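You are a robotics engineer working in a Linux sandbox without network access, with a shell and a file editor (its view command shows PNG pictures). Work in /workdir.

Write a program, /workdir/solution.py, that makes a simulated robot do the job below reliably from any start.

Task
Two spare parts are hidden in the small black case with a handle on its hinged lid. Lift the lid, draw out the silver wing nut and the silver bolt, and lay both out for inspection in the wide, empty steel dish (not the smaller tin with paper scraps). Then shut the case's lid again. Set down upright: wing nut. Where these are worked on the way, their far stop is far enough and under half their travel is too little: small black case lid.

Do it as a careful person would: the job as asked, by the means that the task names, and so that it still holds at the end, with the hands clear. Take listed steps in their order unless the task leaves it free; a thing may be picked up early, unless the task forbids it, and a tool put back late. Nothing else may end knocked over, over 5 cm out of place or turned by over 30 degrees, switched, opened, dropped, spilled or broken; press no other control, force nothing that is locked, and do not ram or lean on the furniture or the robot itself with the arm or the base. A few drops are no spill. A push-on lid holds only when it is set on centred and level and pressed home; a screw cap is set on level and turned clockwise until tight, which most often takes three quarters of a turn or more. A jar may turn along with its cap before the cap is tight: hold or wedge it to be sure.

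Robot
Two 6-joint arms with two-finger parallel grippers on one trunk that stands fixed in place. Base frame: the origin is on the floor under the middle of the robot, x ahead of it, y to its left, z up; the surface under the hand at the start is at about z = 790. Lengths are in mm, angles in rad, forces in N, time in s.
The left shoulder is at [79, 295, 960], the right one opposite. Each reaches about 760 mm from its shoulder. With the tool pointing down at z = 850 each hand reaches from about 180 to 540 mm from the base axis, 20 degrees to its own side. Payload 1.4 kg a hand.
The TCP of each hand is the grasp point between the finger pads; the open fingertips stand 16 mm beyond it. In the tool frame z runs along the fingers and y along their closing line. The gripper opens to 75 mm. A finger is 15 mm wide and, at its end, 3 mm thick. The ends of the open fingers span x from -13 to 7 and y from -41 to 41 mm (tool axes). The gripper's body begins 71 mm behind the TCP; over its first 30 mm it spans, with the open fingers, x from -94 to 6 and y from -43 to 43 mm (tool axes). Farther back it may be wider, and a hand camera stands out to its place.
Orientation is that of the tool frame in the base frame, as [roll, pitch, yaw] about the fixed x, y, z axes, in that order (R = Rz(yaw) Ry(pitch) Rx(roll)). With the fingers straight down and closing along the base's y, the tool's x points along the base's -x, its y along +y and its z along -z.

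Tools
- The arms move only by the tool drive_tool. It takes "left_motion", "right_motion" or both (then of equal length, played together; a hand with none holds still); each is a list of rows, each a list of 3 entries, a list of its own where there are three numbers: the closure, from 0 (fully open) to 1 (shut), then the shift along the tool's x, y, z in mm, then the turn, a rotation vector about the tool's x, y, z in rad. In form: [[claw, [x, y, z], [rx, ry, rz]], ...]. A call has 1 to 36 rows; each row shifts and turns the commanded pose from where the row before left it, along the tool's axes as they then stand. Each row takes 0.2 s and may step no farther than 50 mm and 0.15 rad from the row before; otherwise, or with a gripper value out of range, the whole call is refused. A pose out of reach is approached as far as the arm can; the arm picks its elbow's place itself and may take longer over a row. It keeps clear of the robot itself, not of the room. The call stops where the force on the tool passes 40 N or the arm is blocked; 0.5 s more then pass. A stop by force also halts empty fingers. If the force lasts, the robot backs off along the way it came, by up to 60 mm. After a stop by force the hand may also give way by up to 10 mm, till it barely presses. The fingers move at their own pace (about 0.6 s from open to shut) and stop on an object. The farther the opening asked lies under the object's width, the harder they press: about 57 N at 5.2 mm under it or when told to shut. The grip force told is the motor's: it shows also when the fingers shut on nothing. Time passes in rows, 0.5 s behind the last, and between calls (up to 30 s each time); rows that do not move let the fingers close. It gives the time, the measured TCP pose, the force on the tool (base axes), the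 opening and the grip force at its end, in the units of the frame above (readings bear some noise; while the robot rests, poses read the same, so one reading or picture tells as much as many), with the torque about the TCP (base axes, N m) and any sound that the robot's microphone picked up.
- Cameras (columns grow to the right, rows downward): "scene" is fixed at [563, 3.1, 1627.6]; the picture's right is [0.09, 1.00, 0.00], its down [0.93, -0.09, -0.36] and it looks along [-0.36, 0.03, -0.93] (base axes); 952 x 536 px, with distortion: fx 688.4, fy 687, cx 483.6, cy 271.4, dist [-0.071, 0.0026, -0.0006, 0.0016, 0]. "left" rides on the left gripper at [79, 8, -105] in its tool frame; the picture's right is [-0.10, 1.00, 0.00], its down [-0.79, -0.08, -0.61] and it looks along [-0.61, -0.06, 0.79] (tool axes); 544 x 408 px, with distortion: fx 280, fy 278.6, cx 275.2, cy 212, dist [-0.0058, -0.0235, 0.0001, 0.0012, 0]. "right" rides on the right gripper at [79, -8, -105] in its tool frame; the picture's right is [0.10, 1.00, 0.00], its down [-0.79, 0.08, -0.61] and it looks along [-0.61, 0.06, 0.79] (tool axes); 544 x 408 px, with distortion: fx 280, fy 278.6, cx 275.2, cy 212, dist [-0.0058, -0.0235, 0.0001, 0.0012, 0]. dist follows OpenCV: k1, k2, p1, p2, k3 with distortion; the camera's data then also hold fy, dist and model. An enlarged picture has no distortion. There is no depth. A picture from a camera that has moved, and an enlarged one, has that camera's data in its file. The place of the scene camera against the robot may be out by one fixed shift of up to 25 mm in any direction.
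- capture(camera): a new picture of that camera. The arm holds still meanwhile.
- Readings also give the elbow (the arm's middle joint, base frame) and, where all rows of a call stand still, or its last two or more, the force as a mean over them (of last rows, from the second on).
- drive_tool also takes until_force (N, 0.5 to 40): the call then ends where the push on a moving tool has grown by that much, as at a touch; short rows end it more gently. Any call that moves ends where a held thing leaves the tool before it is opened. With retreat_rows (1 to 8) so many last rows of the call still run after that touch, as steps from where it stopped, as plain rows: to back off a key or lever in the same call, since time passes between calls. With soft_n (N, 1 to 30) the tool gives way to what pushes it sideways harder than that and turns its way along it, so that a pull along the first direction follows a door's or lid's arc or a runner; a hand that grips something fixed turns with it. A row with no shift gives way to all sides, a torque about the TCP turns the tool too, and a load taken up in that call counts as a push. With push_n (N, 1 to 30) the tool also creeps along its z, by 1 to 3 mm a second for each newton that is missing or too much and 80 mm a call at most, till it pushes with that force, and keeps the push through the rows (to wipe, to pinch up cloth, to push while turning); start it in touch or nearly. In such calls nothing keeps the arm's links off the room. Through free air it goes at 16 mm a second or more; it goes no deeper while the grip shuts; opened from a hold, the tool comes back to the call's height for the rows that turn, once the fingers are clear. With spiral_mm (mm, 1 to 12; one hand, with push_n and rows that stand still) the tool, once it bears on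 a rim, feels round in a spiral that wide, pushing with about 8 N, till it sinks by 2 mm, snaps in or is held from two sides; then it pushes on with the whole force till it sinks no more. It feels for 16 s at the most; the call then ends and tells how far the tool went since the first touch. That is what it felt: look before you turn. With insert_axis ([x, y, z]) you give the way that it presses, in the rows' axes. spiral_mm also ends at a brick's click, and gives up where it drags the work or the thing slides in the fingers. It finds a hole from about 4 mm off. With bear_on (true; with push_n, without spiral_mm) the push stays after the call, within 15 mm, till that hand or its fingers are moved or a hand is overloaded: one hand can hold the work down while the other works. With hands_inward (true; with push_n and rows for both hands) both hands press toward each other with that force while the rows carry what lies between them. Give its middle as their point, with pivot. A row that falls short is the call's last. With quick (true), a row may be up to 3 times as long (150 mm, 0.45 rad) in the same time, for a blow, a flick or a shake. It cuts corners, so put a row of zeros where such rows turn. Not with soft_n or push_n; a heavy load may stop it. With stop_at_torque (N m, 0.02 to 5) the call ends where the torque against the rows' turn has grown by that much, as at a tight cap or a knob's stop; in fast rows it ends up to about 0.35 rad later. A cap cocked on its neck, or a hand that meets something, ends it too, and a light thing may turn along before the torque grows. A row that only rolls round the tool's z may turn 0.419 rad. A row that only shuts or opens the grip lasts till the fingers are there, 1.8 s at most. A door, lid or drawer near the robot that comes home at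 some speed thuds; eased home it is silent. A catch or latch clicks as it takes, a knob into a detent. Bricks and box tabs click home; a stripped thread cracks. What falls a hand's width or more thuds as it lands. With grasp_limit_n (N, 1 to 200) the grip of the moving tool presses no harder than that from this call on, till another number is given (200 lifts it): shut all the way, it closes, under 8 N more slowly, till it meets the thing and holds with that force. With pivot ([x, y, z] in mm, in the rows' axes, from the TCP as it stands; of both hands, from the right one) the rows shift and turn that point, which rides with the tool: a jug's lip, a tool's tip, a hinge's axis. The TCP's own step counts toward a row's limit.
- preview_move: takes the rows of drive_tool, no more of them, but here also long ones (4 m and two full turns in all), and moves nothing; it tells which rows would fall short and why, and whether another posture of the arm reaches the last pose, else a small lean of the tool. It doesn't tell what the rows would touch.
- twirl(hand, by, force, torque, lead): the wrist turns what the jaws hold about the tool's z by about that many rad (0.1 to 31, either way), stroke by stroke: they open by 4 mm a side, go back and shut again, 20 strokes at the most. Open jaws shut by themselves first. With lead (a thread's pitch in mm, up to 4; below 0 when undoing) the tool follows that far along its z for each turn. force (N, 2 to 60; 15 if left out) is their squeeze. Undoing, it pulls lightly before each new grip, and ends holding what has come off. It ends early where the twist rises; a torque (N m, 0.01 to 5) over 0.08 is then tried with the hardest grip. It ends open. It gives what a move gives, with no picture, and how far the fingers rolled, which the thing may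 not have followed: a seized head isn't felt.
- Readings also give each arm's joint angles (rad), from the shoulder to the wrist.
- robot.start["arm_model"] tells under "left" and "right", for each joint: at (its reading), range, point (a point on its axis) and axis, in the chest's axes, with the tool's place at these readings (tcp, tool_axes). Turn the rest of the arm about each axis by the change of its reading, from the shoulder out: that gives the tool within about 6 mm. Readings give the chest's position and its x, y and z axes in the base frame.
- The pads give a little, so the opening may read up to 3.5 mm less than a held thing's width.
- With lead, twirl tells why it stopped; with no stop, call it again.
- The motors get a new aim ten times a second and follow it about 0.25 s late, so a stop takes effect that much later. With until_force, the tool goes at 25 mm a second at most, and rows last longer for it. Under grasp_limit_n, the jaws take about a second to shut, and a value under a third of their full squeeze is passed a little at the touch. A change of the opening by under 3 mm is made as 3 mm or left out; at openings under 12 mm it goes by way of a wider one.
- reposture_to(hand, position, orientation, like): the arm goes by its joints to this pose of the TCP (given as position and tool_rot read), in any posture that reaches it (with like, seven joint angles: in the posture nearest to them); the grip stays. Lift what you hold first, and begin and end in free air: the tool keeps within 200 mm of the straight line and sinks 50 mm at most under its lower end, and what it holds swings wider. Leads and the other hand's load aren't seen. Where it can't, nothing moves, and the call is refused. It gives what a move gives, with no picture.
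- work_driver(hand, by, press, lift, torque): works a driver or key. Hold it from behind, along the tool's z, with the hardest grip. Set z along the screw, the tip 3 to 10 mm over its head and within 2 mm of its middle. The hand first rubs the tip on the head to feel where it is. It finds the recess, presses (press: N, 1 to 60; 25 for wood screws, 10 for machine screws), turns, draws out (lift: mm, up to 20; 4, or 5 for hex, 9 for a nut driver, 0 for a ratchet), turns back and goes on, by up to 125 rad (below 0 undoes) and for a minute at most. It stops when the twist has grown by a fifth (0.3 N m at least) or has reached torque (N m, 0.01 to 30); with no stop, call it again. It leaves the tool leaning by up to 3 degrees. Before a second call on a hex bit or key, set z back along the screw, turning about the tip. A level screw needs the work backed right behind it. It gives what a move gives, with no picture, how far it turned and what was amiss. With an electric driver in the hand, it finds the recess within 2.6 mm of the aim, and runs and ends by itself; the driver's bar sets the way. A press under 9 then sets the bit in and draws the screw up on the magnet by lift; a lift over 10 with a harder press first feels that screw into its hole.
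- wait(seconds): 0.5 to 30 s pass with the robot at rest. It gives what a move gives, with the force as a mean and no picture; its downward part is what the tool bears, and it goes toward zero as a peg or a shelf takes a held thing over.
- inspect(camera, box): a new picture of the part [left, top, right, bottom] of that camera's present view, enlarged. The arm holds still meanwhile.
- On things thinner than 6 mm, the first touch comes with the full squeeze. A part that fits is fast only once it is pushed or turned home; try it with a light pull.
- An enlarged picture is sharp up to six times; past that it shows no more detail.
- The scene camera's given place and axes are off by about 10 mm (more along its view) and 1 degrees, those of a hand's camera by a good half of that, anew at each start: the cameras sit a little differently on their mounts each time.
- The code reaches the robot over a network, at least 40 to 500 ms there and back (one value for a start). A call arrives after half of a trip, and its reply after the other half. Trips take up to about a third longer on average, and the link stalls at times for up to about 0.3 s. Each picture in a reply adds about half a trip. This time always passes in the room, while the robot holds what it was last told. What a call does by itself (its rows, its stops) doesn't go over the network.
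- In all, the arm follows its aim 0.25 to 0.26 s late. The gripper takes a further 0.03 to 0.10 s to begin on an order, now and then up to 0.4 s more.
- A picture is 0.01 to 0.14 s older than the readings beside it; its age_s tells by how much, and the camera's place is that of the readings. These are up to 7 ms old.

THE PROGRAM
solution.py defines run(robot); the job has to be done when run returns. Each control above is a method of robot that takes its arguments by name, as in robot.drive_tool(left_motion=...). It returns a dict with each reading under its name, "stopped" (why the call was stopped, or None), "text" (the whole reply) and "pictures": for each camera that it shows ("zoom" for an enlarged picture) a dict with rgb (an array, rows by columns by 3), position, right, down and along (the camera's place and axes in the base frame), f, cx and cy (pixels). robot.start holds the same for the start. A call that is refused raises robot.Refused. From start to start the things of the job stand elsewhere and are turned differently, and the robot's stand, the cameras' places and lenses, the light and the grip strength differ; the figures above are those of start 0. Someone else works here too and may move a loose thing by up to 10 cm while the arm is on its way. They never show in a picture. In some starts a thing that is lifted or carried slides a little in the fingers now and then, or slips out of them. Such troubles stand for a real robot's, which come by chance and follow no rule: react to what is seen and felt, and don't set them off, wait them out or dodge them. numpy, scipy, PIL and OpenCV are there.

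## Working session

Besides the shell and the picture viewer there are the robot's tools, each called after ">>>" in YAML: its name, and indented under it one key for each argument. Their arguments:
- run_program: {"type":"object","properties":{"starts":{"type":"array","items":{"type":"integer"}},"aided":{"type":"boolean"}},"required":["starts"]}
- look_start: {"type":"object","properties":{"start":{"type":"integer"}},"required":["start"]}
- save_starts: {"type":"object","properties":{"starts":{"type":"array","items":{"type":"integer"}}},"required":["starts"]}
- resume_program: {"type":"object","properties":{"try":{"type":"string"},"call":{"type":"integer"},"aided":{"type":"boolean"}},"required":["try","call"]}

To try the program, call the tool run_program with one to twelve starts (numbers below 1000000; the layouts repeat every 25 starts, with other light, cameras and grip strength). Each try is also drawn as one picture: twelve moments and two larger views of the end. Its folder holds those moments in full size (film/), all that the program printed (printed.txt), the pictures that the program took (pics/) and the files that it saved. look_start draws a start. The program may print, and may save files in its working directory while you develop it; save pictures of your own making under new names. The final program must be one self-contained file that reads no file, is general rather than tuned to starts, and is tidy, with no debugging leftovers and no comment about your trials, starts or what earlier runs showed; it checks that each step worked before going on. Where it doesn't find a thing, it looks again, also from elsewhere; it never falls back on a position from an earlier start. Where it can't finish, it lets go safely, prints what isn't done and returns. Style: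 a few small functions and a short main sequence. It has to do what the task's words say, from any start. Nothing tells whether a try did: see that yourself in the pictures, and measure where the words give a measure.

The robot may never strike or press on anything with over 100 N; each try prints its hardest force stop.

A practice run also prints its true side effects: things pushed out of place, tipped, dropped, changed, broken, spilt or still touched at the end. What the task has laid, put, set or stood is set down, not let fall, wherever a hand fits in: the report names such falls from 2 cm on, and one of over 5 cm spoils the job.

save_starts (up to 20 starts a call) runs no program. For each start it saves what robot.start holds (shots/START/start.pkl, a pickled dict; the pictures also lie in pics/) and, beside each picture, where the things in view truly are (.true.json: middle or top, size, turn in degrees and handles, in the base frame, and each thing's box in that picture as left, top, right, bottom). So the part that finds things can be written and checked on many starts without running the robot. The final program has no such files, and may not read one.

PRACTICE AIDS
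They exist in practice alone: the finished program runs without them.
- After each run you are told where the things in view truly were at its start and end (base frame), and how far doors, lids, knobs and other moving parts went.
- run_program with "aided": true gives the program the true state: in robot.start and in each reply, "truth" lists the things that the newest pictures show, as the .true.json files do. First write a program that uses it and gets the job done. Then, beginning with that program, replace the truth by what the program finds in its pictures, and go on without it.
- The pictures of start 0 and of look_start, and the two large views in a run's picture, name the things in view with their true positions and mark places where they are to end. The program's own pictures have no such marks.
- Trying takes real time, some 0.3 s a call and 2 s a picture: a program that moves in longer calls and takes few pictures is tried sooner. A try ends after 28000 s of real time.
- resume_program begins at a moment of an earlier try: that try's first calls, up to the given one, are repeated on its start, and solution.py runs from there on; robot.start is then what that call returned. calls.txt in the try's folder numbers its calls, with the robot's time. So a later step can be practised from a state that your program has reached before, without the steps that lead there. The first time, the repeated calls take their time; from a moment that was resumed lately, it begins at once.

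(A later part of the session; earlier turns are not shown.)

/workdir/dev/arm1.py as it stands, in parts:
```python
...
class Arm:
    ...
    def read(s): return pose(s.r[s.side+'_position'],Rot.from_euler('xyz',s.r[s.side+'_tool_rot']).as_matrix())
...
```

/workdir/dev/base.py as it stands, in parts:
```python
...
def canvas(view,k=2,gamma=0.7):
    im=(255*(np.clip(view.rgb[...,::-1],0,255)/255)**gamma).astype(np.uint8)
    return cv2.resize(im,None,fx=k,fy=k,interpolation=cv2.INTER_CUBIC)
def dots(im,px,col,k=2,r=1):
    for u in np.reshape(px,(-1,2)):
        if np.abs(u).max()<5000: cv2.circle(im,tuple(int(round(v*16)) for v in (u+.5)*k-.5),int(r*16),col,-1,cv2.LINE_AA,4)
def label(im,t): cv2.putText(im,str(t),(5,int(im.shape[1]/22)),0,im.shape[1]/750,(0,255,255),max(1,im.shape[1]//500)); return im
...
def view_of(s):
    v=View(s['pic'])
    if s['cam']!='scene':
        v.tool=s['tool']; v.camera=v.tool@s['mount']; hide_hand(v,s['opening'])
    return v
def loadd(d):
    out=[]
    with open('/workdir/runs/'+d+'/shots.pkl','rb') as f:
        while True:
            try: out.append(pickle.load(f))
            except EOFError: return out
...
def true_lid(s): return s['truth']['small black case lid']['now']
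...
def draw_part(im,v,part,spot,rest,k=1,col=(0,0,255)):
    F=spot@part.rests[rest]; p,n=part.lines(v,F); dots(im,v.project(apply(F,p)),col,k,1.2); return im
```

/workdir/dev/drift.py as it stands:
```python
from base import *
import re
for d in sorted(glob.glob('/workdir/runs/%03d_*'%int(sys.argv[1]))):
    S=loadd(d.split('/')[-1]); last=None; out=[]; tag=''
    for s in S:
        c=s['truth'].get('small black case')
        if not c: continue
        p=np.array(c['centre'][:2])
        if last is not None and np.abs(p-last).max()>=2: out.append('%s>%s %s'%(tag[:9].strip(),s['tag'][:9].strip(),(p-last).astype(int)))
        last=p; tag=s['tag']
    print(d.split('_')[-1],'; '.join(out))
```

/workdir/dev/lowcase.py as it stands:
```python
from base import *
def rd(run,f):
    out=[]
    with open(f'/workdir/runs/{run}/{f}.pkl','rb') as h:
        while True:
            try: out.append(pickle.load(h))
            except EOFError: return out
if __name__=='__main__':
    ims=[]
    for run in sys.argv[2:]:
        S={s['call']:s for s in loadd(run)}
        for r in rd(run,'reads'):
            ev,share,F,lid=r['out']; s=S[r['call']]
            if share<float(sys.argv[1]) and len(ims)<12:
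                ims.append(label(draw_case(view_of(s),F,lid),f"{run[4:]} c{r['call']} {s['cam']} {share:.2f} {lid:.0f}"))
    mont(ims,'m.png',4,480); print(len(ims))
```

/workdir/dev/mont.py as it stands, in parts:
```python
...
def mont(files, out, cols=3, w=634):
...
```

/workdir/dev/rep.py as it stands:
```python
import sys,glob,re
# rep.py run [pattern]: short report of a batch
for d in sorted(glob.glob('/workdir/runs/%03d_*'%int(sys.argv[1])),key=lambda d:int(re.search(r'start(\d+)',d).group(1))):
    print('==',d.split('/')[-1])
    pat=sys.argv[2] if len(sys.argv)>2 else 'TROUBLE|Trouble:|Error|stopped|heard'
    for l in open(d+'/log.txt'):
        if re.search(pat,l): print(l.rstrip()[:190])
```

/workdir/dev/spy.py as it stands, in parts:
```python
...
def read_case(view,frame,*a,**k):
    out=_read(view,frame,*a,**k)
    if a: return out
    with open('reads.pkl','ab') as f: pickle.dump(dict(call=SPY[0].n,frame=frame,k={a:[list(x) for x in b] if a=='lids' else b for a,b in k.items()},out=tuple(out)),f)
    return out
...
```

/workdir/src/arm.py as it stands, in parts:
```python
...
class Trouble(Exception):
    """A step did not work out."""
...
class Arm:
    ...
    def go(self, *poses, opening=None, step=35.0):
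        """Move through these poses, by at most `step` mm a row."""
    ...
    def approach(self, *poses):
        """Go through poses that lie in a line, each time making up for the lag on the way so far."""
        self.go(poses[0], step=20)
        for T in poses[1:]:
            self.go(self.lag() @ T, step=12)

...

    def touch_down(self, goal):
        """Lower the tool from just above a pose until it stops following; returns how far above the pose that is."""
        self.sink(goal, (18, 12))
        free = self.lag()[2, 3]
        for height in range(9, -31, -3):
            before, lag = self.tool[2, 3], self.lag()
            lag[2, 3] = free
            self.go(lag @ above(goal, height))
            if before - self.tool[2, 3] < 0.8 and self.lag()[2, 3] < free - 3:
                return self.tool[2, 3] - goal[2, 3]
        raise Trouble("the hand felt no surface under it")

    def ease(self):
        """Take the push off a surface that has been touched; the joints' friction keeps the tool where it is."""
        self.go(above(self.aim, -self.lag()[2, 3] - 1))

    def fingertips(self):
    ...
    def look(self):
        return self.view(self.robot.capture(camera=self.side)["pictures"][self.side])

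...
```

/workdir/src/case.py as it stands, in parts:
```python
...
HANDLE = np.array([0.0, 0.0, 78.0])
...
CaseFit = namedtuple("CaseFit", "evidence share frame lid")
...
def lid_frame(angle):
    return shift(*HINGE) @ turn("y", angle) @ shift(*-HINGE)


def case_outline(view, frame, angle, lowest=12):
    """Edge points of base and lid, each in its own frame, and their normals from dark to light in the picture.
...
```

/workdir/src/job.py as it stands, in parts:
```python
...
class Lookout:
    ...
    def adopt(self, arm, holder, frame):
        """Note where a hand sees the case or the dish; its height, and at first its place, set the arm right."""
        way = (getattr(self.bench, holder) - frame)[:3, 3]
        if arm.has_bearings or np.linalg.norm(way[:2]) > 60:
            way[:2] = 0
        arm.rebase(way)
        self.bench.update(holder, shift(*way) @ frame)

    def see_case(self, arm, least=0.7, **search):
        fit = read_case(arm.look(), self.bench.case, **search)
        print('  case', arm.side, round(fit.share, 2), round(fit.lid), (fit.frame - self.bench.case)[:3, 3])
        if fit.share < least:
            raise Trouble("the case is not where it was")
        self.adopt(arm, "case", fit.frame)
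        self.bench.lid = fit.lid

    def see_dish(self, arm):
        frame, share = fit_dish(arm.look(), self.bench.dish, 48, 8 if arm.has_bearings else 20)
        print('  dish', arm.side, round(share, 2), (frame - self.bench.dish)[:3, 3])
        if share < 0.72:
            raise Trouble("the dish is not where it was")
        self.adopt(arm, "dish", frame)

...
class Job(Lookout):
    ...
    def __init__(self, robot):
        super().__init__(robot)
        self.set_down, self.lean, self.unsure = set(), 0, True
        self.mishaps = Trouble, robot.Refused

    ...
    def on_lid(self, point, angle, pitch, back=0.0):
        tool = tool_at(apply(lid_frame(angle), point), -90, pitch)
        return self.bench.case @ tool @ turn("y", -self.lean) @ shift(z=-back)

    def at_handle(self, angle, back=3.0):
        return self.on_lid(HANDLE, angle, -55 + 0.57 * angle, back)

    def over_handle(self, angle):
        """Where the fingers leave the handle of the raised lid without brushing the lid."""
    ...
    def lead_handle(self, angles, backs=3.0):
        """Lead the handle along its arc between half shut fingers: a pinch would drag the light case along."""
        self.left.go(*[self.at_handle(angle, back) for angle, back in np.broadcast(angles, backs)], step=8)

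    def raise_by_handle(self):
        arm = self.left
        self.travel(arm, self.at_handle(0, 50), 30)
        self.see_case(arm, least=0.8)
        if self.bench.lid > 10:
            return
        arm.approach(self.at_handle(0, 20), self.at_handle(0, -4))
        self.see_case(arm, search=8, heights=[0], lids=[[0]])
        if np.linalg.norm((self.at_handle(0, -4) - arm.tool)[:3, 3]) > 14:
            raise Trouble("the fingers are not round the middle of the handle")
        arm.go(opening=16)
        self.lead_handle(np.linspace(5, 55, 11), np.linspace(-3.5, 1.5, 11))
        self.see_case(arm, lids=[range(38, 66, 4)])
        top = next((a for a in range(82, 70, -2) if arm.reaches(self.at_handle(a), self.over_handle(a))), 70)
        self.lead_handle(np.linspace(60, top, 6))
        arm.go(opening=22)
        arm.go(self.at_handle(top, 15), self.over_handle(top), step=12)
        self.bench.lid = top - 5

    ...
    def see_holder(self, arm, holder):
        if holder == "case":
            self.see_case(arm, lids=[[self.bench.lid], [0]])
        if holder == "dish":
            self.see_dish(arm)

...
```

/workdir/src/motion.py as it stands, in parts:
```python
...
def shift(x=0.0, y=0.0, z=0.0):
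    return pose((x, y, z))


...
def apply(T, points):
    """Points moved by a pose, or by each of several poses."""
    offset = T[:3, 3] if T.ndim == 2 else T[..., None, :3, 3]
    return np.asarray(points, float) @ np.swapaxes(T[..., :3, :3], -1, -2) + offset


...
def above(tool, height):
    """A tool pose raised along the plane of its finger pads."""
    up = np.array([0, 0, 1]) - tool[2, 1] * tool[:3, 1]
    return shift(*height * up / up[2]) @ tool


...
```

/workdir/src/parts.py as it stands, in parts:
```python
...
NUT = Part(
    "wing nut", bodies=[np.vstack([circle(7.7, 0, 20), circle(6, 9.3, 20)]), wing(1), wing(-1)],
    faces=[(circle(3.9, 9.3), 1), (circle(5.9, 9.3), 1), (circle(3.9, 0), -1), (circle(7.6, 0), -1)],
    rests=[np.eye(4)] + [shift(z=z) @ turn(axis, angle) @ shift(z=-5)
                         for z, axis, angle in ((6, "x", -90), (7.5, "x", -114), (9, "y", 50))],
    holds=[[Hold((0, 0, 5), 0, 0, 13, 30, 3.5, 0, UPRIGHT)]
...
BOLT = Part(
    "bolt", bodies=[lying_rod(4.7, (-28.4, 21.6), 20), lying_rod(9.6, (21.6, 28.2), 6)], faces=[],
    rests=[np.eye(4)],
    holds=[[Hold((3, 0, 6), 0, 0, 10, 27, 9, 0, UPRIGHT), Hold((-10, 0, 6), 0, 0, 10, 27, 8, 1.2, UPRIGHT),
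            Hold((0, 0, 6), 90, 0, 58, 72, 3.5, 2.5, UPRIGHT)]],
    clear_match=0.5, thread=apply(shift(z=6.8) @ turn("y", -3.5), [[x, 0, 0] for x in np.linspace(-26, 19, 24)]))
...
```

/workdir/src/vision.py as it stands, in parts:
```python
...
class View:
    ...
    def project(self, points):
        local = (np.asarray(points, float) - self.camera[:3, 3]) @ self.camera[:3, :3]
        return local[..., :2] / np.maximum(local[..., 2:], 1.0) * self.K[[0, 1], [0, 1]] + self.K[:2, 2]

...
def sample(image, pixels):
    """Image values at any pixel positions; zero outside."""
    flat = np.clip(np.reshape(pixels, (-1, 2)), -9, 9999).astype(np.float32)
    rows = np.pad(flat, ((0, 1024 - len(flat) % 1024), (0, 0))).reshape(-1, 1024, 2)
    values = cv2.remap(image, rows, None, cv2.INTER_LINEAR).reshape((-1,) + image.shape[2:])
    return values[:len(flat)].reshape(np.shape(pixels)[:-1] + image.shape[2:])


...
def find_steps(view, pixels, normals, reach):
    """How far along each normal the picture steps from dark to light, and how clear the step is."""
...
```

>>> run_program:
  starts: [57,51,52,55,59,63]
  aided: true

```text
start 57: the program ran to its end; ended at 248 s after 169 calls; force stops 0; side effects: none; picture: runs/034_start57/film.png
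truly, at the start (base frame, mm): small black case lid middle [451.0, 100.0, 835.0], turned to -0.0 degrees (shut 0.0, open 100.0); screw dish top [435.0, -217.0, 804.0], turned -121.0 degrees; small black case middle [450.0, 100.0, 808.0], turned -90.0 degrees; steel parts dish middle [435.0, -217.0, 811.0], turned -121.0 degrees; short white plate middle [615.0, 330.0, 795.0], turned 1.0 degrees; batch card middle [615.0, 40.0, 791.0], turned -87.0 degrees; liner paper wad middle [610.0, -241.0, 801.0]
truly, at the end (base frame, mm): small black case lid middle [445.0, 106.0, 835.0], turned to -0.0 degrees (shut 0.0, open 100.0); wing nut middle [437.0, -196.0, 814.0], turned -158.0 degrees; screw dish top [435.0, -217.0, 804.0], turned -121.0 degrees; bolt middle [433.0, -237.0, 812.0], turned 3.0 degrees; steel parts dish middle [435.0, -217.0, 811.0], turned -121.0 degrees; small black case middle [444.0, 106.0, 808.0], turned -86.0 degrees
truly, parts that move: small black case lid turns from 0 (shut) to 100 (open) degrees: -0 at the start, -0 to 100 on the way, -0 at the end
   [call 12 heard: thud]
   [call 158 heard: thud]
Done.
cpu 67

start 51: the program ran to its end; ended at 224 s after 187 calls; force stops 0; side effects: none; picture: runs/034_start51/film.png
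truly, at the start (base frame, mm): small black case lid middle [451.0, 150.0, 835.0], turned to -0.0 degrees (shut 0.0, open 100.0); screw dish top [397.0, -190.0, 804.0], turned 152.0 degrees; small black case middle [450.0, 150.0, 808.0], turned -90.0 degrees; steel parts dish middle [397.0, -190.0, 811.0], turned 152.0 degrees; short white plate middle [615.0, 380.0, 795.0], turned 1.0 degrees; batch card middle [615.0, 90.0, 791.0], turned -87.0 degrees; liner paper wad middle [610.0, -191.0, 801.0]; scrap tin middle [630.0, -200.0, 820.0], turned -90.0 degrees
truly, at the end (base frame, mm): small black case lid middle [458.0, 150.0, 835.0], turned to -0.0 degrees (shut 0.0, open 100.0); wing nut middle [388.0, -157.0, 814.0], turned -63.0 degrees; screw dish top [397.0, -190.0, 804.0], turned 152.0 degrees; bolt middle [394.0, -213.0, 813.0], turned 178.0 degrees; steel parts dish middle [397.0, -190.0, 811.0], turned 152.0 degrees; small black case middle [457.0, 150.0, 808.0], turned -89.0 degrees
truly, parts that move: small black case lid turns from 0 (shut) to 100 (open) degrees: -0 at the start, -0 to 100 on the way, -0 at the end
   [call 176 heard: thud]
Done.
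cpu 31

start 52: the program ran to its end; ended at 217 s after 161 calls; force stops 0; side effects: none; picture: runs/034_start52/film.png
truly, at the start (base frame, mm): small black case lid middle [451.0, 150.0, 835.0], turned to -0.0 degrees (shut 0.0, open 100.0); screw dish top [410.0, -122.0, 804.0], turned -172.0 degrees; steel parts dish middle [410.0, -122.0, 811.0], turned -172.0 degrees; small black case middle [450.0, 150.0, 808.0], turned -90.0 degrees; batch card middle [615.0, 90.0, 791.0], turned -87.0 degrees; scrap tin middle [630.0, -200.0, 820.0], turned -90.0 degrees; short white plate middle [615.0, 380.0, 795.0], turned 1.0 degrees
truly, at the end (base frame, mm): small black case lid middle [455.0, 149.0, 835.0], turned to -0.0 degrees (shut 0.0, open 100.0); wing nut middle [398.0, -90.0, 814.0], turned -37.0 degrees; screw dish top [410.0, -122.0, 804.0], turned -172.0 degrees; bolt middle [402.0, -145.0, 813.0], turned 176.0 degrees; steel parts dish middle [410.0, -122.0, 811.0], turned -172.0 degrees; small black case middle [454.0, 149.0, 808.0], turned -88.0 degrees
truly, parts that move: small black case lid turns from 0 (shut) to 100 (open) degrees: -0 at the start, -0 to 100 on the way, -0 at the end; start button slides from 0 (shut) to 5 (open) mm: -0 at the start, -0 to -0 on the way, -0 at the end; stop button slides from 0 (shut) to 5 (open) mm: -0 at the start, -0 to -0 on the way, -0 at the end; jog button slides from 0 (shut) to 5 (open) mm: -0 at the start, -0 to -0 on the way, -0 at the end
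   [call 150 heard: thud]
Done.
cpu 30

start 55: the program ran to its end; ended at 204 s after 140 calls; force stops 0; side effects: none; picture: runs/034_start55/film.png
truly, at the start (base frame, mm): small black case lid middle [450.0, 100.0, 835.0], turned to -0.0 degrees (shut 0.0, open 100.0); screw dish top [395.0, -87.0, 804.0], turned 57.0 degrees; steel parts dish middle [395.0, -87.0, 811.0], turned 57.0 degrees; small black case middle [450.0, 100.0, 808.0], turned -90.0 degrees; short white plate middle [615.0, 330.0, 795.0], turned 1.0 degrees; batch card middle [615.0, 40.0, 791.0], turned -87.0 degrees; liner paper wad middle [610.0, -240.0, 801.0]; scrap tin middle [630.0, -250.0, 820.0], turned -90.0 degrees
truly, at the end (base frame, mm): small black case lid middle [456.0, 98.0, 835.0], turned to -0.0 degrees (shut 0.0, open 100.0); wing nut middle [374.0, -65.0, 814.0], turned -38.0 degrees; screw dish top [395.0, -87.0, 804.0], turned 57.0 degrees; bolt middle [378.0, -113.0, 813.0], turned -40.0 degrees; small black case middle [456.0, 98.0, 808.0], turned -90.0 degrees
truly, parts that move: small black case lid turns from 0 (shut) to 100 (open) degrees: -0 at the start, -0 to 100 on the way, -0 at the end
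Trouble: the case is not where it was.
   [call 130 heard: thud]
Done.
cpu 33

start 59: the program ran to its end; ended at 178 s after 129 calls; force stops 0; side effects: none; picture: runs/034_start59/film.png
truly, at the start (base frame, mm): small black case lid middle [401.0, 100.0, 835.0], turned to -0.0 degrees (shut 0.0, open 100.0); screw dish top [361.0, -253.0, 804.0], turned 68.0 degrees; small black case middle [400.0, 100.0, 808.0], turned -90.0 degrees; steel parts dish middle [361.0, -253.0, 811.0], turned 68.0 degrees; batch card middle [565.0, 40.0, 791.0], turned -87.0 degrees; short white plate middle [565.0, 330.0, 795.0], turned 1.0 degrees; liner paper wad middle [560.0, -241.0, 801.0]; scrap tin middle [580.0, -250.0, 820.0], turned -90.0 degrees
truly, at the end (base frame, mm): small black case lid middle [403.0, 100.0, 835.0], turned to -0.0 degrees (shut 0.0, open 100.0); wing nut middle [361.0, -276.0, 814.0], turned -176.0 degrees; screw dish top [361.0, -253.0, 804.0], turned 68.0 degrees; bolt middle [350.0, -230.0, 813.0], turned -177.0 degrees; steel parts dish middle [361.0, -253.0, 811.0], turned 68.0 degrees; short white plate middle [565.0, 330.0, 795.0], turned 1.0 degrees
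truly, parts that move: small black case lid turns from 0 (shut) to 100 (open) degrees: -0 at the start, -0 to 100 on the way, -0 at the end; start button slides from 0 (shut) to 5 (open) mm: -0 at the start, -0 to -0 on the way, -0 at the end
   [call 118 heard: thud]
Done.
cpu 26

start 63: the program ran to its end; ended at 339 s after 205 calls; force stops 0; side effects: none; picture: runs/034_start63/film.png
truly, at the start (base frame, mm): small black case lid middle [401.0, 150.0, 835.0], turned to -0.0 degrees (shut 0.0, open 100.0); screw dish top [400.0, -163.0, 804.0], turned -38.0 degrees; small black case middle [400.0, 150.0, 808.0], turned -90.0 degrees; steel parts dish middle [400.0, -163.0, 811.0], turned -38.0 degrees; short white plate middle [565.0, 380.0, 795.0], turned 1.0 degrees; batch card middle [565.0, 90.0, 791.0], turned -87.0 degrees; liner paper wad middle [560.0, -191.0, 801.0]; scrap tin middle [580.0, -200.0, 820.0], turned -90.0 degrees; liner paper wad middle [578.0, -220.0, 803.0]; liner paper wad middle [599.0, -193.0, 799.0]; rubber stamp middle [710.0, 130.0, 829.0], turned -90.0 degrees; tampon bundle middle [764.0, 234.0, 849.0], turned 50.0 degrees
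truly, at the end (base frame, mm): small black case lid middle [405.0, 149.0, 835.0], turned to -0.0 degrees (shut 0.0, open 100.0); wing nut middle [382.0, -145.0, 814.0], turned -63.0 degrees; screw dish top [400.0, -163.0, 804.0], turned -38.0 degrees; bolt middle [411.0, -188.0, 812.0], turned -155.0 degrees; small black case middle [404.0, 149.0, 808.0], turned -89.0 degrees; steel parts dish middle [400.0, -163.0, 811.0], turned -38.0 degrees; short white plate middle [565.0, 380.0, 795.0], turned 1.0 degrees
truly, parts that move: small black case lid turns from 0 (shut) to 100 (open) degrees: -0 at the start, -0 to 100 on the way, -0 at the end
Trouble: the bolt is not where it was.
Trouble: the left arm was stopped: stopped in row 5 (left hand): the held thing left the tool; the commanded pose is now the measured one.
Trouble: the bolt is not where it was set down.
Done.
cpu 50
```

```bash
cd /workdir/dev; python3 rep.py 34 'descent|touched|touch ' | cut -c1-200; echo; head -24 ../runs/034_start57/log.txt | cut -c1-150; python3 drift.py 34
```

```text
== 034_start51
  descent 15.7/22.3(3) 5.3/10.5(2) 3.8/8.1(1) 0.8/4.2(1) -2.2/1.1(2) -5.2/-1.7(1) -8.2/-2.6(2) -11.2/-4.3(4) -14.2/-4.3(5)
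  touch -4.6 reading [0.9 2.4 4.2]
  descent 15.0/20.9(2) 6.1/12.1(2) 3.0/8.9(4) 0.0/5.4(2) -3.0/2.4(2) -6.0/0.4(3) -9.0/0.1(5)
  touch -0.1 reading [-0.4 -0.7  0.1]
  descent 19.1/23.6(-0) 7.5/14.0(1) 2.6/6.8(1) -0.4/6.9(1) -3.4/4.3(1) -6.4/-0.1(1) -9.4/-0.3(3) -12.4/-0.4(5)
  touched -0.4 [-1.4 -0.   1.1] 11.2
  descent 15.2/20.4(2) 6.8/12.2(2) 3.7/9.1(1) 0.7/5.3(2) -2.3/2.4(1) -5.3/-0.1(3) -8.3/-0.3(3) -11.3/-0.6(5)
  touch -2.0 reading [ 0.2 -0.1  0.6]
  descent 12.9/18.1(1) 6.8/12.6(2) 3.2/8.0(0) 0.2/4.7(2) -2.8/2.5(2) -5.8/2.2(3) -8.8/2.0(3)
  touched 2.0 [ 0.3  0.2 -2. ] 8.3
  descent 13.4/20.2(2) 5.2/11.2(3) 3.0/7.0(1) -0.0/4.8(2) -3.0/2.6(3) -6.0/2.6(4) -9.0/2.3(8)
  touch 2.2 reading [-0.6 -1.1 -2.3]
  descent 14.4/18.4(1) 8.0/11.4(1) 5.6/9.1(1) 2.6/6.7(1) -0.4/3.6(1) -3.4/0.9(3) -6.4/0.8(4)
  touched 0.8 [-0.6  0.4 -0.8] 8.6
== 034_start52
  descent 19.1/21.5(1) 9.6/15.3(2) 3.3/8.4(2) 0.3/5.2(2) -2.7/2.5(2) -5.7/1.8(2) -8.7/1.5(4)
  touch 0.1 reading [-0.8 -0.1 -1.4]
  descent 13.2/7.9(-0) 17.3/12.9(-2) 13.4/13.1(-1)
  touched 13.1 [ -3.9  -1.2 -12.5] 11.4
  descent 13.7/17.9(2) 7.8/11.8(2) 4.9/8.4(2) 1.9/5.1(2) -1.1/3.1(3) -4.1/3.1(4)
  touch 2.9 reading [-0.3  0.3 -3.1]
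  descent 14.6/17.2(1) 9.4/11.0(1) 7.3/7.7(0) 4.3/4.6(-0) 1.3/2.2(-0) -1.7/1.8(0) -4.7/-0.7(3) -7.7/-1.1(4)
  touched -1.1 [-2.1 -0.3  1.2] 8.4
  descent 15.0/21.7(2) 5.3/10.9(2) 3.4/9.8(1) 0.4/7.1(2) -2.6/7.1(3)
  touch 5.8 reading [-0.9  0.6 -7. ]
  descent 18.9/23.3(3) 7.5/13.4(1) 3.1/8.0(2) 0.1/5.5(1) -2.9/2.4(0) -5.9/-0.3(1) -8.9/-1.2(3) -11.9/-1.4(4)
  touched -1.4 [0.5 0.  1.4] 8.4
== 034_start55
  descent 11.8/17.5(1) 6.3/11.8(2) 3.5/9.7(2) 0.5/6.8(2) -2.5/4.6(2) -5.5/0.9(2) -8.5/0.7(3)
  touch -0.8 reading [-0.4  0.1 -0.6]
  descent 21.9/20.4(0) 13.5/14.0(1) 8.4/11.1(1) 5.4/8.7(2) 2.4/5.0(2) -0.6/4.9(1)
  touched 4.9 [-1.2  0.2 -4.8] 11.6
  descent 17.6/23.8(2) 5.8/11.3(1) 3.5/8.6(2) 0.5/4.0(0) -2.5/0.2(1) -5.5/-0.5(3) -8.5/-0.8(4) -11.5/-1.1(4)
  touch -2.3 reading [0.6 0.7 1. ]
  descent 27.6/27.1(-0) 12.5/18.3(2) 3.2/5.5(1) 0.2/4.8(2) -2.8/2.5(2) -5.8/2.4(2) -8.8/1.9(4)
  touched 1.9 [-3.5 -1.3 -0.3] 8.2
== 034_start57
  descent 12.4/21.7(3) 2.8/10.8(1) 1.0/9.7(1) -2.0/5.9(2) -5.0/3.3(2) -8.0/1.4(2) -11.0/1.3(3)
  touch -1.2 reading [-0.1 -0.2 -1.3]
  descent 12.9/19.0(2) 5.9/10.5(1) 4.4/8.2(2) 1.4/6.1(1) -1.6/3.6(2) -4.6/1.6(3) -7.6/1.5(5)
  touched 1.5 [-1.2  0.3 -1.3] 11.5
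  descent 21.0/21.9(-0) 11.1/16.5(2) 3.6/11.3(4) 0.6/10.0(3) -2.4/8.9(4) -5.4/8.8(4)
  touch 7.8 reading [ 4.5 -3.4 -8.1]
  descent 11.5/17.4(1) 6.1/12.0(1) 3.2/9.7(1) 0.2/9.5(3)
  touched 9.5 [ 1.3  0.5 -9.4] 8.4
  descent 16.7/22.6(1) 6.1/13.9(1) 1.2/9.1(2) -1.8/4.9(1) -4.8/2.1(2) -7.8/2.0(4) -10.8/1.9(6)
  touch 1.8 reading [-0.5 -0.4 -1.8]
  descent 15.9/19.9(2) 8.0/11.9(1) 5.0/9.2(1) 2.0/5.7(1) -1.0/3.2(2) -4.0/1.4(4) -7.0/0.9(3)
  touched 0.9 [-2.2  0.4 -0.5] 8.4
== 034_start59
  descent 14.4/21.9(1) 4.4/11.8(2) 1.6/8.6(2) -1.4/6.4(2) -4.4/3.5(3) -7.4/3.1(4)
  touch 1.8 reading [-1.5 -0.6 -2.8]
  descent 13.8/17.3(1) 8.5/11.9(2) 5.6/9.5(1) 2.6/6.2(2) -0.4/3.5(3) -3.4/0.6(4) -6.4/0.5(6)
  touched 0.5 [-0.9  0.2 -0.3] 11.6
  descent 13.7/23.4(1) 2.2/9.6(2) 1.6/8.1(2) -1.4/8.0(2) -4.4/7.8(3)
  touch 5.3 reading [-2.6  0.5 -7.4]
  descent 14.8/18.2(2) 8.6/11.7(3) 5.9/8.8(2) 2.9/5.4(0) -0.1/5.0(4) -3.1/4.1(6) -6.1/3.5(9)
  touched 3.5 [-3.3  0.5 -2.6] 8.2
== 034_start63
  descent 14.8/19.7(0) 7.1/11.4(2) 4.7/9.2(1) 1.7/5.7(2) -1.3/4.2(3) -4.3/0.3(2) -7.3/0.1(4)
  touch -1.2 reading [ 0.1  0.1 -0.2]
  descent 17.2/16.1(2) 13.1/10.3(-0) 11.8/10.5(-1) 8.8/11.0(-1)
  touched 11.0 [ -4.5  -0.9 -10. ] 11.3
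  descent 13.5/18.2(3) 7.3/12.6(1) 3.7/9.0(1) 0.7/4.8(1) -2.3/0.9(1) -5.3/-0.1(2) -8.3/-0.5(4) -11.3/-0.4(6)
  touch -0.4 reading [-0.1 -0.5  0.4]
  descent 15.0/20.8(3) 6.2/11.4(2) 3.9/9.6(1) 0.9/6.0(1) -2.1/3.7(2) -5.1/0.5(3) -8.1/0.2(5)
  touch -1.1 reading [ 0.   0.1 -0.2]
  descent 12.1/17.9(1) 6.2/12.6(1) 2.7/9.0(1) -0.3/5.3(1) -3.3/3.9(2) -6.3/3.7(2)
  touched 3.7 [-0.4 -0.2 -3.7] 8.3
  descent 13.0/18.8(3) 6.2/11.0(1) 4.2/9.4(3) 1.2/6.7(2) -1.8/2.8(2) -4.8/2.5(3) -7.8/2.4(4)
  touch 2.3 reading [-0.4  0.2 -2.4]
  descent 17.3/21.8(2) 7.5/11.1(1) 5.4/9.5(1) 2.4/6.1(0) -0.6/3.3(1) -3.6/-0.1(1) -6.6/-0.6(2) -9.6/-1.0(5)
  touched -1.0 [-0.9  0.1  1.1] 8.5

> survey  call 0
> locate wing nut call 3
> view_case  call 3
  case left 1.0 0 [  9.  -14.7  12.9]
> raise_by_handle  call 5
  case left 0.99 0 [-14.5   3.3  16.8]
  case left 0.77 0 [-3.4  0.1 -0. ]
   [call 12 heard: thud]
  case left 0.98 40 [ 19.2  11.  -13.9]
   lidtruth 75.7 [451.0, 100.0, 808.0]
> swing_by_edge  call 16
  case left 0.96 76 [  4.1 -11.3   3.8]
   lidtruth 100.0 [452.0, 100.0, 808.0]
> view_case  call 21
  case left 0.96 101 [-2.3 -4.1 -4.5]
  part bolt case 32 None 0.48 [456.2 100.  794.3] 93 0
  part bolt case 32 None 0.74 [455.8 119.5 793.5] 88 0
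  part bolt case 14 None 0.81 [455.8 119.6 793.8] 88 0
  part wing nut case 32 None 0.84 [454.4  54.3 795.6] 88 0
  part wing nut case 32 None 0.51 [425.5 149.8 789.4] -145 1
  part wing nut case 14 None 0.83 [454.4  54.6 795.9] 89 0
grasp wing nut right (0, 0, 5) [-171.7   14.9 -177.9] [ 443.5 -247.6] 0
> view_dish  call 29
  dish right 0.96 [-16.8   7.7   0.3]
start51 pick wing>place [2 0]; pick bolt>place [2 1]; view_case>view_case [2 0]
start52 pick wing>place [2 0]
start55 
start57 pick bolt>place [-5  5]; view_case>view_case [-3  1]
start59 
start63 pick bolt>place [2 0]
```

```bash
cd /workdir/dev; grep -B8 -A3 Trouble ../runs/034_start55/log.txt | cut -c1-150; echo =====; sed -n '/grasp bolt/,/> swing/p' ../runs/034_start63/log.txt | grep -v descent| cut -c1-170
```

```text
  descent 21.9/20.4(0) 13.5/14.0(1) 8.4/11.1(1) 5.4/8.7(2) 2.4/5.0(2) -0.6/4.9(1)
  touched 4.9 [-1.2  0.2 -4.8] 11.6
  part wing nut dish 18 None 0.71 [372.9 -27.6 804.8] 139 0
   truth [('bolt', [452.0, 129.0, 803.0], -89.0, 0, [794.0, 811.0]), ('wing nut', [374.0, -65.0, 814.0], -38.0, 0, [804.0, 823.0])]
grasp bolt left (3, 0, 6) [175.9  15.   -1.1] [372.  -72.1] 0
> pick bolt call 64
  case left 0.66 101 [2.4 2.1 0.5]
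   truth [('bolt', [452.0, 129.0, 803.0], -89.0, 0, [794.0, 811.0]), ('wing nut', [374.0, -65.0, 814.0], -38.0, 0, [804.0, 823.0])]
Trouble: the case is not where it was.
> survey  call 67
grasp bolt left (3, 0, 6) [175.6  24.9  -1.9] [377.6 -69.4] 0
> view_case  call 69
=====
grasp bolt left (3, 0, 6) [176.    5.   -0.3] [400.  20.] 0
> pick bolt call 62
  case left 0.88 100 [ 3.9  0.6 -2.8]
  part bolt case 24 0 0.22 [442.5 195.6 795. ] 95 0
   truth [('bolt', [399.0, 123.0, 803.0], -90.0, 0, [794.0, 811.0]), ('wing nut', [382.0, -145.0, 814.0], -63.0, 0, [804.0, 823.0])]
Trouble: the bolt is not where it was.
> survey  call 66
> locate bolt call 68
> view_case  call 68
  case left 0.94 101 [-1.8  0.9 -0. ]
  part bolt case 32 None 0.61 [419.1 132.2 795.5] 94 0
  part bolt case 32 None 0.27 [446.2 204.5 793.2] 93 0
  part bolt case 14 None 0.66 [419.2 132.4 795.7] 94 0
grasp bolt left (3, 0, 6) [180.   5.  -0.] [400.  20.] 0
> pick bolt call 73
  case left 0.99 101 [-5.1  4.1 -2.1]
  part bolt case 24 0 0.55 [414.3 136.2 795. ] 93 0
  part bolt case 8 0 0.53 [413.7 137.3 794.9] 94 0
  touch -0.4 reading [-0.1 -0.5  0.4]
  part bolt case 8 0 0.54 [412.6 137.4 794.5] 93 0
  miss -0.4 -0.6
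  grip 8.4
   [call 93 stopped: stopped in row 5 (left hand): the held thing left the tool; the commanded pose is now the measured one]
   truth [('bolt', [403.0, 125.0, 802.0], -93.0, 60, [789.0, 816.0]), ('wing nut', [382.0, -145.0, 814.0], -63.0, 0, [804.0, 823.0])]
Trouble: the left arm was stopped: stopped in row 5 (left hand): the held thing left the tool; the commanded pose is now the measured one.
> survey  call 94
> locate bolt call 96
> view_case  call 96
  case left 0.94 101 [-0.4 -1.1  1.9]
  part bolt case 32 None 0.67 [421.7 134.2 794.7] 87 0
  part bolt case 32 None 0.28 [447.2 204.6 793.3] 92 0
  part bolt case 14 None 0.73 [421.7 134.3 795. ] 86 0
grasp bolt left (3, 0, 6) [175.9  15.   -1.1] [420. -20.] 0
> pick bolt call 101
  case left 0.93 101 [-4.9  4.9 -0.3]
  part bolt case 24 0 0.61 [416.7 139.2 795.1] 87 0
  part bolt case 8 0 0.56 [416.6 141.7 795.6] 87 0
  touch -1.1 reading [ 0.   0.1 -0.2]
  part bolt case 9 0 0.48 [416.6 141.4 794.6] 87 0
  miss -0.0 -0.3
  grip 8.3
  lifted 8.3
   truth [('bolt', [396.0, 128.0, 850.0], -93.0, 60, [837.0, 864.0]), ('wing nut', [382.0, -145.0, 814.0], -63.0, 0, [804.0, 823.0])]
> place  call 120
  touched 3.7 [-0.4 -0.2 -3.7] 8.3
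  part bolt table 18 None 0.38 [418.6 -21.  789.3] 140 0
   truth [('bolt', [409.0, -30.0, 798.0], -40.0, 60, [785.0, 812.0]), ('wing nut', [382.0, -145.0, 814.0], -63.0, 0, [804.0, 823.0])]
Trouble: the bolt is not where it was set down.
> survey  call 134
> locate bolt call 136
  table place [418. -14. 790.]
> view_dish  call 137
  dish right 0.92 [-19.1  -0.1  -1. ]
  part bolt table 42 None 0.51 [432.5 -16.3 790.9] 132 0
  part bolt table 14 None 0.65 [432.3 -16.8 791.8] 132 0
grasp bolt right (3, 0, 6) [180.   5. 180.] [ 432.6 -176.7] 0
> pick bolt call 142
  part bolt table 24 0 0.65 [422.4 -21.4 790.6] 135 0
  part bolt table 8 0 0.74 [421.8 -22.4 790.6] 135 0
  touch 2.3 reading [-0.4  0.2 -2.4]
  part bolt table 10 0 0.71 [424.1 -25.7 793.1] 135 0
  miss -4.1 0.6
  grip 8.6
  lifted 8.6
   truth [('bolt', [406.0, -33.0, 847.0], -40.0, 65, [834.0, 860.0]), ('wing nut', [382.0, -145.0, 814.0], -63.0, 0, [804.0, 823.0])]
> place  call 160
  dish right 0.95 [-0.  -4.   2.7]
  touched -1.0 [-0.9  0.1  1.1] 8.5
  part bolt dish 18 None 0.58 [ 433.3 -178.9  801.3] 20 0
   truth [('bolt', [411.0, -188.0, 812.0], -155.0, 60, [799.0, 826.0]), ('wing nut', [382.0, -145.0, 814.0], -63.0, 0, [804.0, 823.0])]
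> review  call 176
> view_dish  call 176
  dish right 0.86 [-0.2  3.7 -0.6]
  part wing nut dish 14 None 0.7 [ 404.9 -135.   801.4] 114 0
  part bolt dish 14 None 0.65 [ 431.7 -178.   801.1] 20 0
> view_case  call 180
  case left 0.9 101 [ 0.   0.4 -0. ]
> swing_by_edge  call 183
```

```bash
cd /workdir && python3 - <<'EOF'
p='src/arm.py'; s=open(p).read()
old=s[s.index('    def touch_down'):s.index('    def ease')]
new='''    def touch_down(self, goal):
        """Lower the tool from just above a pose until it stops following; returns how far above the pose that is.

        The joints stick for a few mm in free air too, so the tool has to trail farther than it did there.
        """
        free, reached = self.lag()[2, 3], [np.inf] * 2
        for height in np.r_[18, 12:-31:-2.5]:
            lag = self.lag()
            lag[2, 3] = free = min(free, lag[2, 3]) if height > 9 else free
            self.go(lag @ above(goal, height))
            reached.append(self.tool[2, 3] - goal[2, 3])
            if reached[-3] - reached[-1] < 1.5 and self.lag()[2, 3] < free - 2.5:
                return reached[-1]
        raise Trouble("the hand felt no surface under it")

'''
s=s.replace(old,new); open(p,'w').write(s)
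EOF
cd dev; export OMP_NUM_THREADS=1 OPENBLAS_NUM_THREADS=1; cat > reads.py <<'EOF'
from lowcase import *
ims=[]
for run,calls in eval(sys.argv[1]):
    S={s['call']:s for s in loadd(run)}
    for r in rd(run,'reads'):
        if r['call'] not in calls: continue
        s=S[r['call']]; v=view_of(s); f=CaseFit(*r['out'])
        k=2; im=canvas(v,k,0.55); b,l,n=case_outline(v,f.frame,f.lid); px=v.project(apply(f.frame,np.vstack([b,apply(lid_frame(f.lid),l)])))
        ok=sample(v.clear,px)>.99; off,w=find_steps(v,px,n,2); good=(np.abs(off)<1)&(w>0)
        dots(im,px[ok&good],(0,255,0),k,2); dots(im,px[ok&~good],(0,0,255),k,2)
        h=apply(inv(s['tool'])@f.frame@lid_frame(f.lid),HANDLE)
        ims.append(label(im[:640,50:950].copy(),f"{run[4:]} {r['call']} {f.share:.2f} {f.lid:.0f}/{true_lid(s):.0f} {h.round()}"))
mont(ims,'m.png',3,640)
EOF
python3 reads.py "[('034_start57',range(6,14)),('034_start55',range(64,68)),('033_start57',range(8,14))]"
```

```text
(no output)
```

View /workdir/dev/m.png

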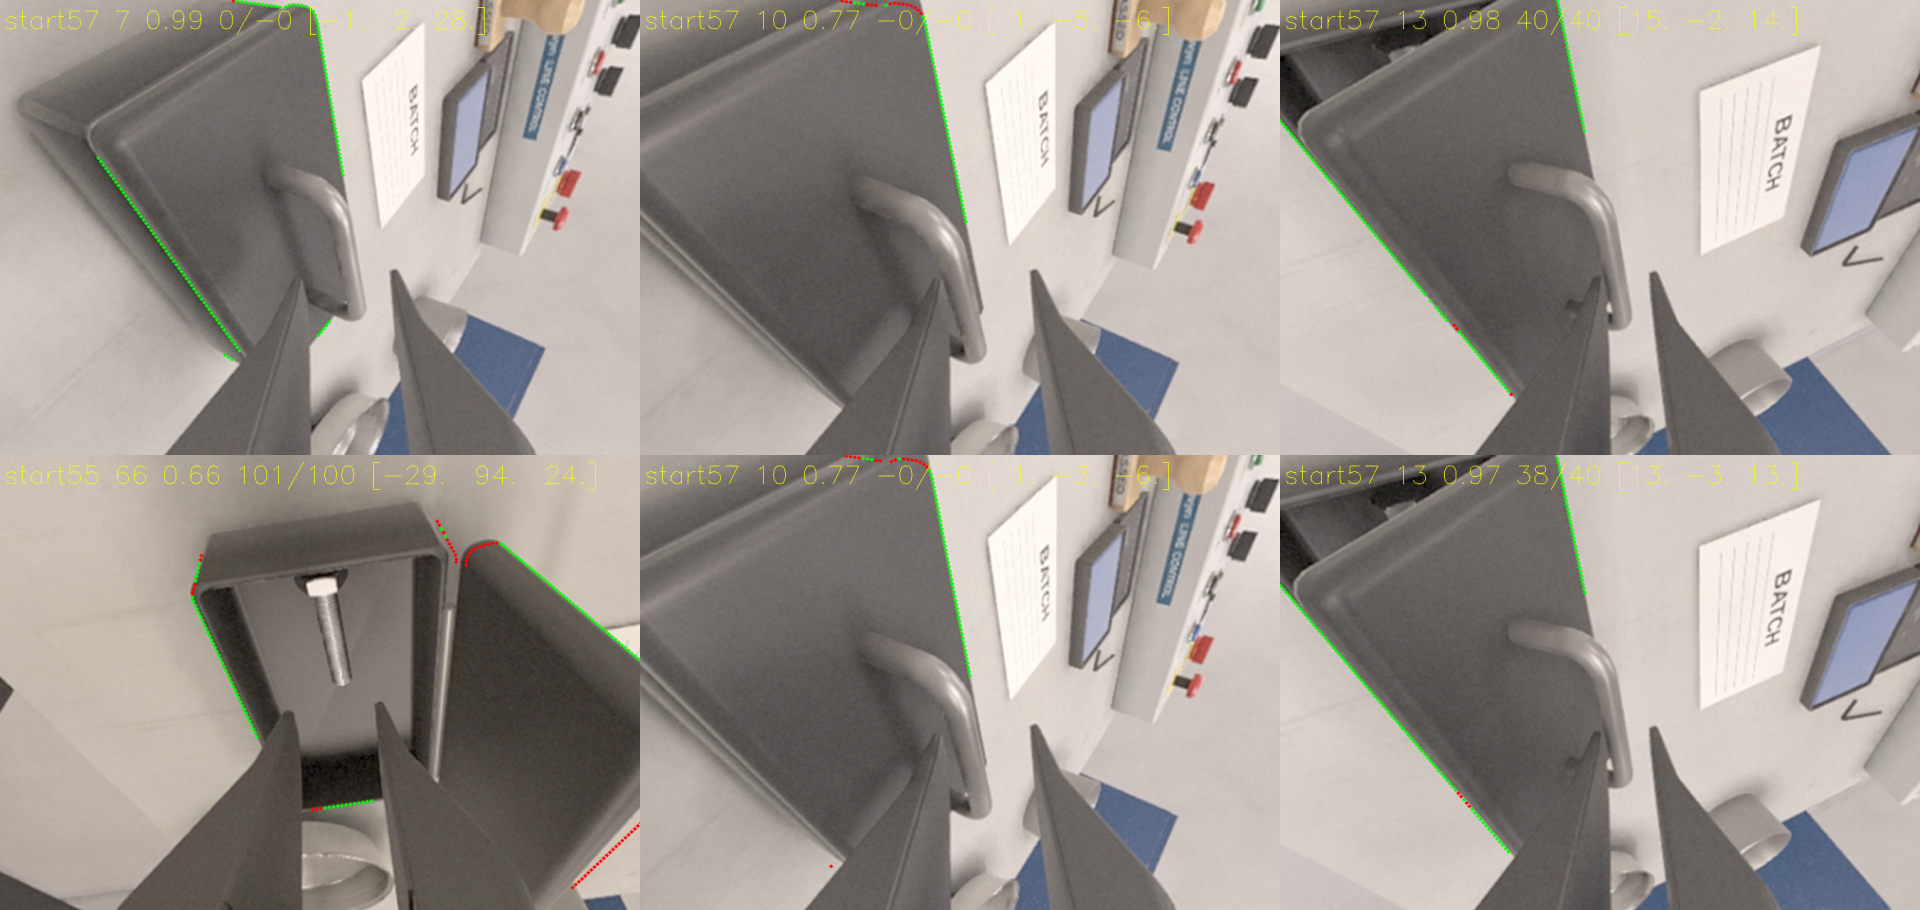

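```bash
cd /workdir && python3 - <<'EOF'
p='src/job.py'; s=open(p).read()
old=s[s.index('    def see_case'):s.index('    def see_dish')]
new='''    def spot_case(self, arm, least=0.7, **search):
        """Where a hand sees the case; the angle of its lid is noted."""
        fit = read_case(arm.look(), self.bench.case, **search)
        print('  case', arm.side, round(fit.share, 2), round(fit.lid), (fit.frame - self.bench.case)[:3, 3])
        if fit.share < least:
            raise Trouble("the case is not where it was")
        self.bench.lid = fit.lid
        return fit.frame

    def see_case(self, arm, **search):
        self.adopt(arm, "case", self.spot_case(arm, **search))

'''
s=s.replace(old,new)
s=s.replace('''    def at_handle(self, angle, back=3.0):
        return self.on_lid(HANDLE, angle, -55 + 0.57 * angle, back)
''','''    def at_handle(self, angle, back=3.0):
        """The hand reaches in flat; what the arm reads differently in that posture fades as the lid rises."""
        return shift(*self.drift * max(0, 1 - angle / 55)) @ self.on_lid(HANDLE, angle, -55 + 0.57 * angle, back)
''')
old=s[s.index("        self.see_case(arm, least=0.8)\n"):s.index("        top = next(")]
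new='''        self.drift = apply(self.spot_case(arm, least=0.8), HANDLE) - apply(self.bench.case, HANDLE)
        if self.bench.lid > 10:
            return
        arm.approach(self.at_handle(0, 20), self.at_handle(0, -4))
        if np.linalg.norm((self.at_handle(0, -4) - arm.tool)[:3, 3]) > 12:
            raise Trouble("the fingers do not get round the handle")
        arm.go(opening=16)
        self.lead_handle(np.linspace(5, 55, 11), np.linspace(-3, 4, 11))
        self.see_case(arm, lids=[range(38, 66, 4)])
'''
s=s.replace(old,new)
s=s.replace("self.set_down, self.lean, self.unsure = set(), 0, True","self.set_down, self.lean, self.drift, self.unsure = set(), 0, np.zeros(3), True")
s=s.replace("self.see_case(arm, lids=[[self.bench.lid], [0]])","self.see_case(arm, least=0.55, lids=[[self.bench.lid], [0]])")
open(p,'w').write(s)
EOF
cd dev; export OMP_NUM_THREADS=1 OPENBLAS_NUM_THREADS=1; cat refind.py; cat > finds.py <<'EOF'
from lowcase import *
ims=[]
for run,calls in eval(sys.argv[1]):
    S={s['call']:s for s in loadd(run)}
    for r in rd(run,'finds'):
        if r['call'] not in calls: continue
        s=S[r['call']]; v=view_of(s); part=NUT if r['part']=='wing nut' else BOLT; spot,rest,score=r['out']
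        v.clear=np.unpackbits(r['clear'])[:v.grey.size].reshape(v.grey.shape).astype(np.float32)
        im=canvas(v,1,0.8); im[v.clear<.5]//=2; draw_part(im,v,part,spot,rest)
        ims.append(label(im,f"{run[4:]} {r['call']} {r['part']} {score:.2f} r{rest}"))
mont(ims,'m.png',3,640)
EOF
python3 finds.py "[('034_start63',range(128,146))]"
```

```text
from boltdata import *
ims=[]; sc=[]
for run,r,s,v in recs(sys.argv[3:]):
    if r['part']!='bolt': continue
    spot,rest,score=find_part(v,BOLT,r['ground'],r['reach'],r['depth'],r['rest']); d=apart(spot,r['out'][0]); sc.append(score)
    if score<float(sys.argv[1]) or d>8: ims.append(label(draw_part(draw_part(canvas(v,1,.8),v,BOLT,r['out'][0],0,col=(255,0,0)),v,BOLT,spot,0),f"{run[9:]} c{r['call']} {r['out'][2]:.2f}>{score:.2f} r{r['reach']:.0f} {r['rest']}"))
print(np.sort(sc).round(2)); pickle.dump(ims,open(sys.argv[2],'wb'))
```

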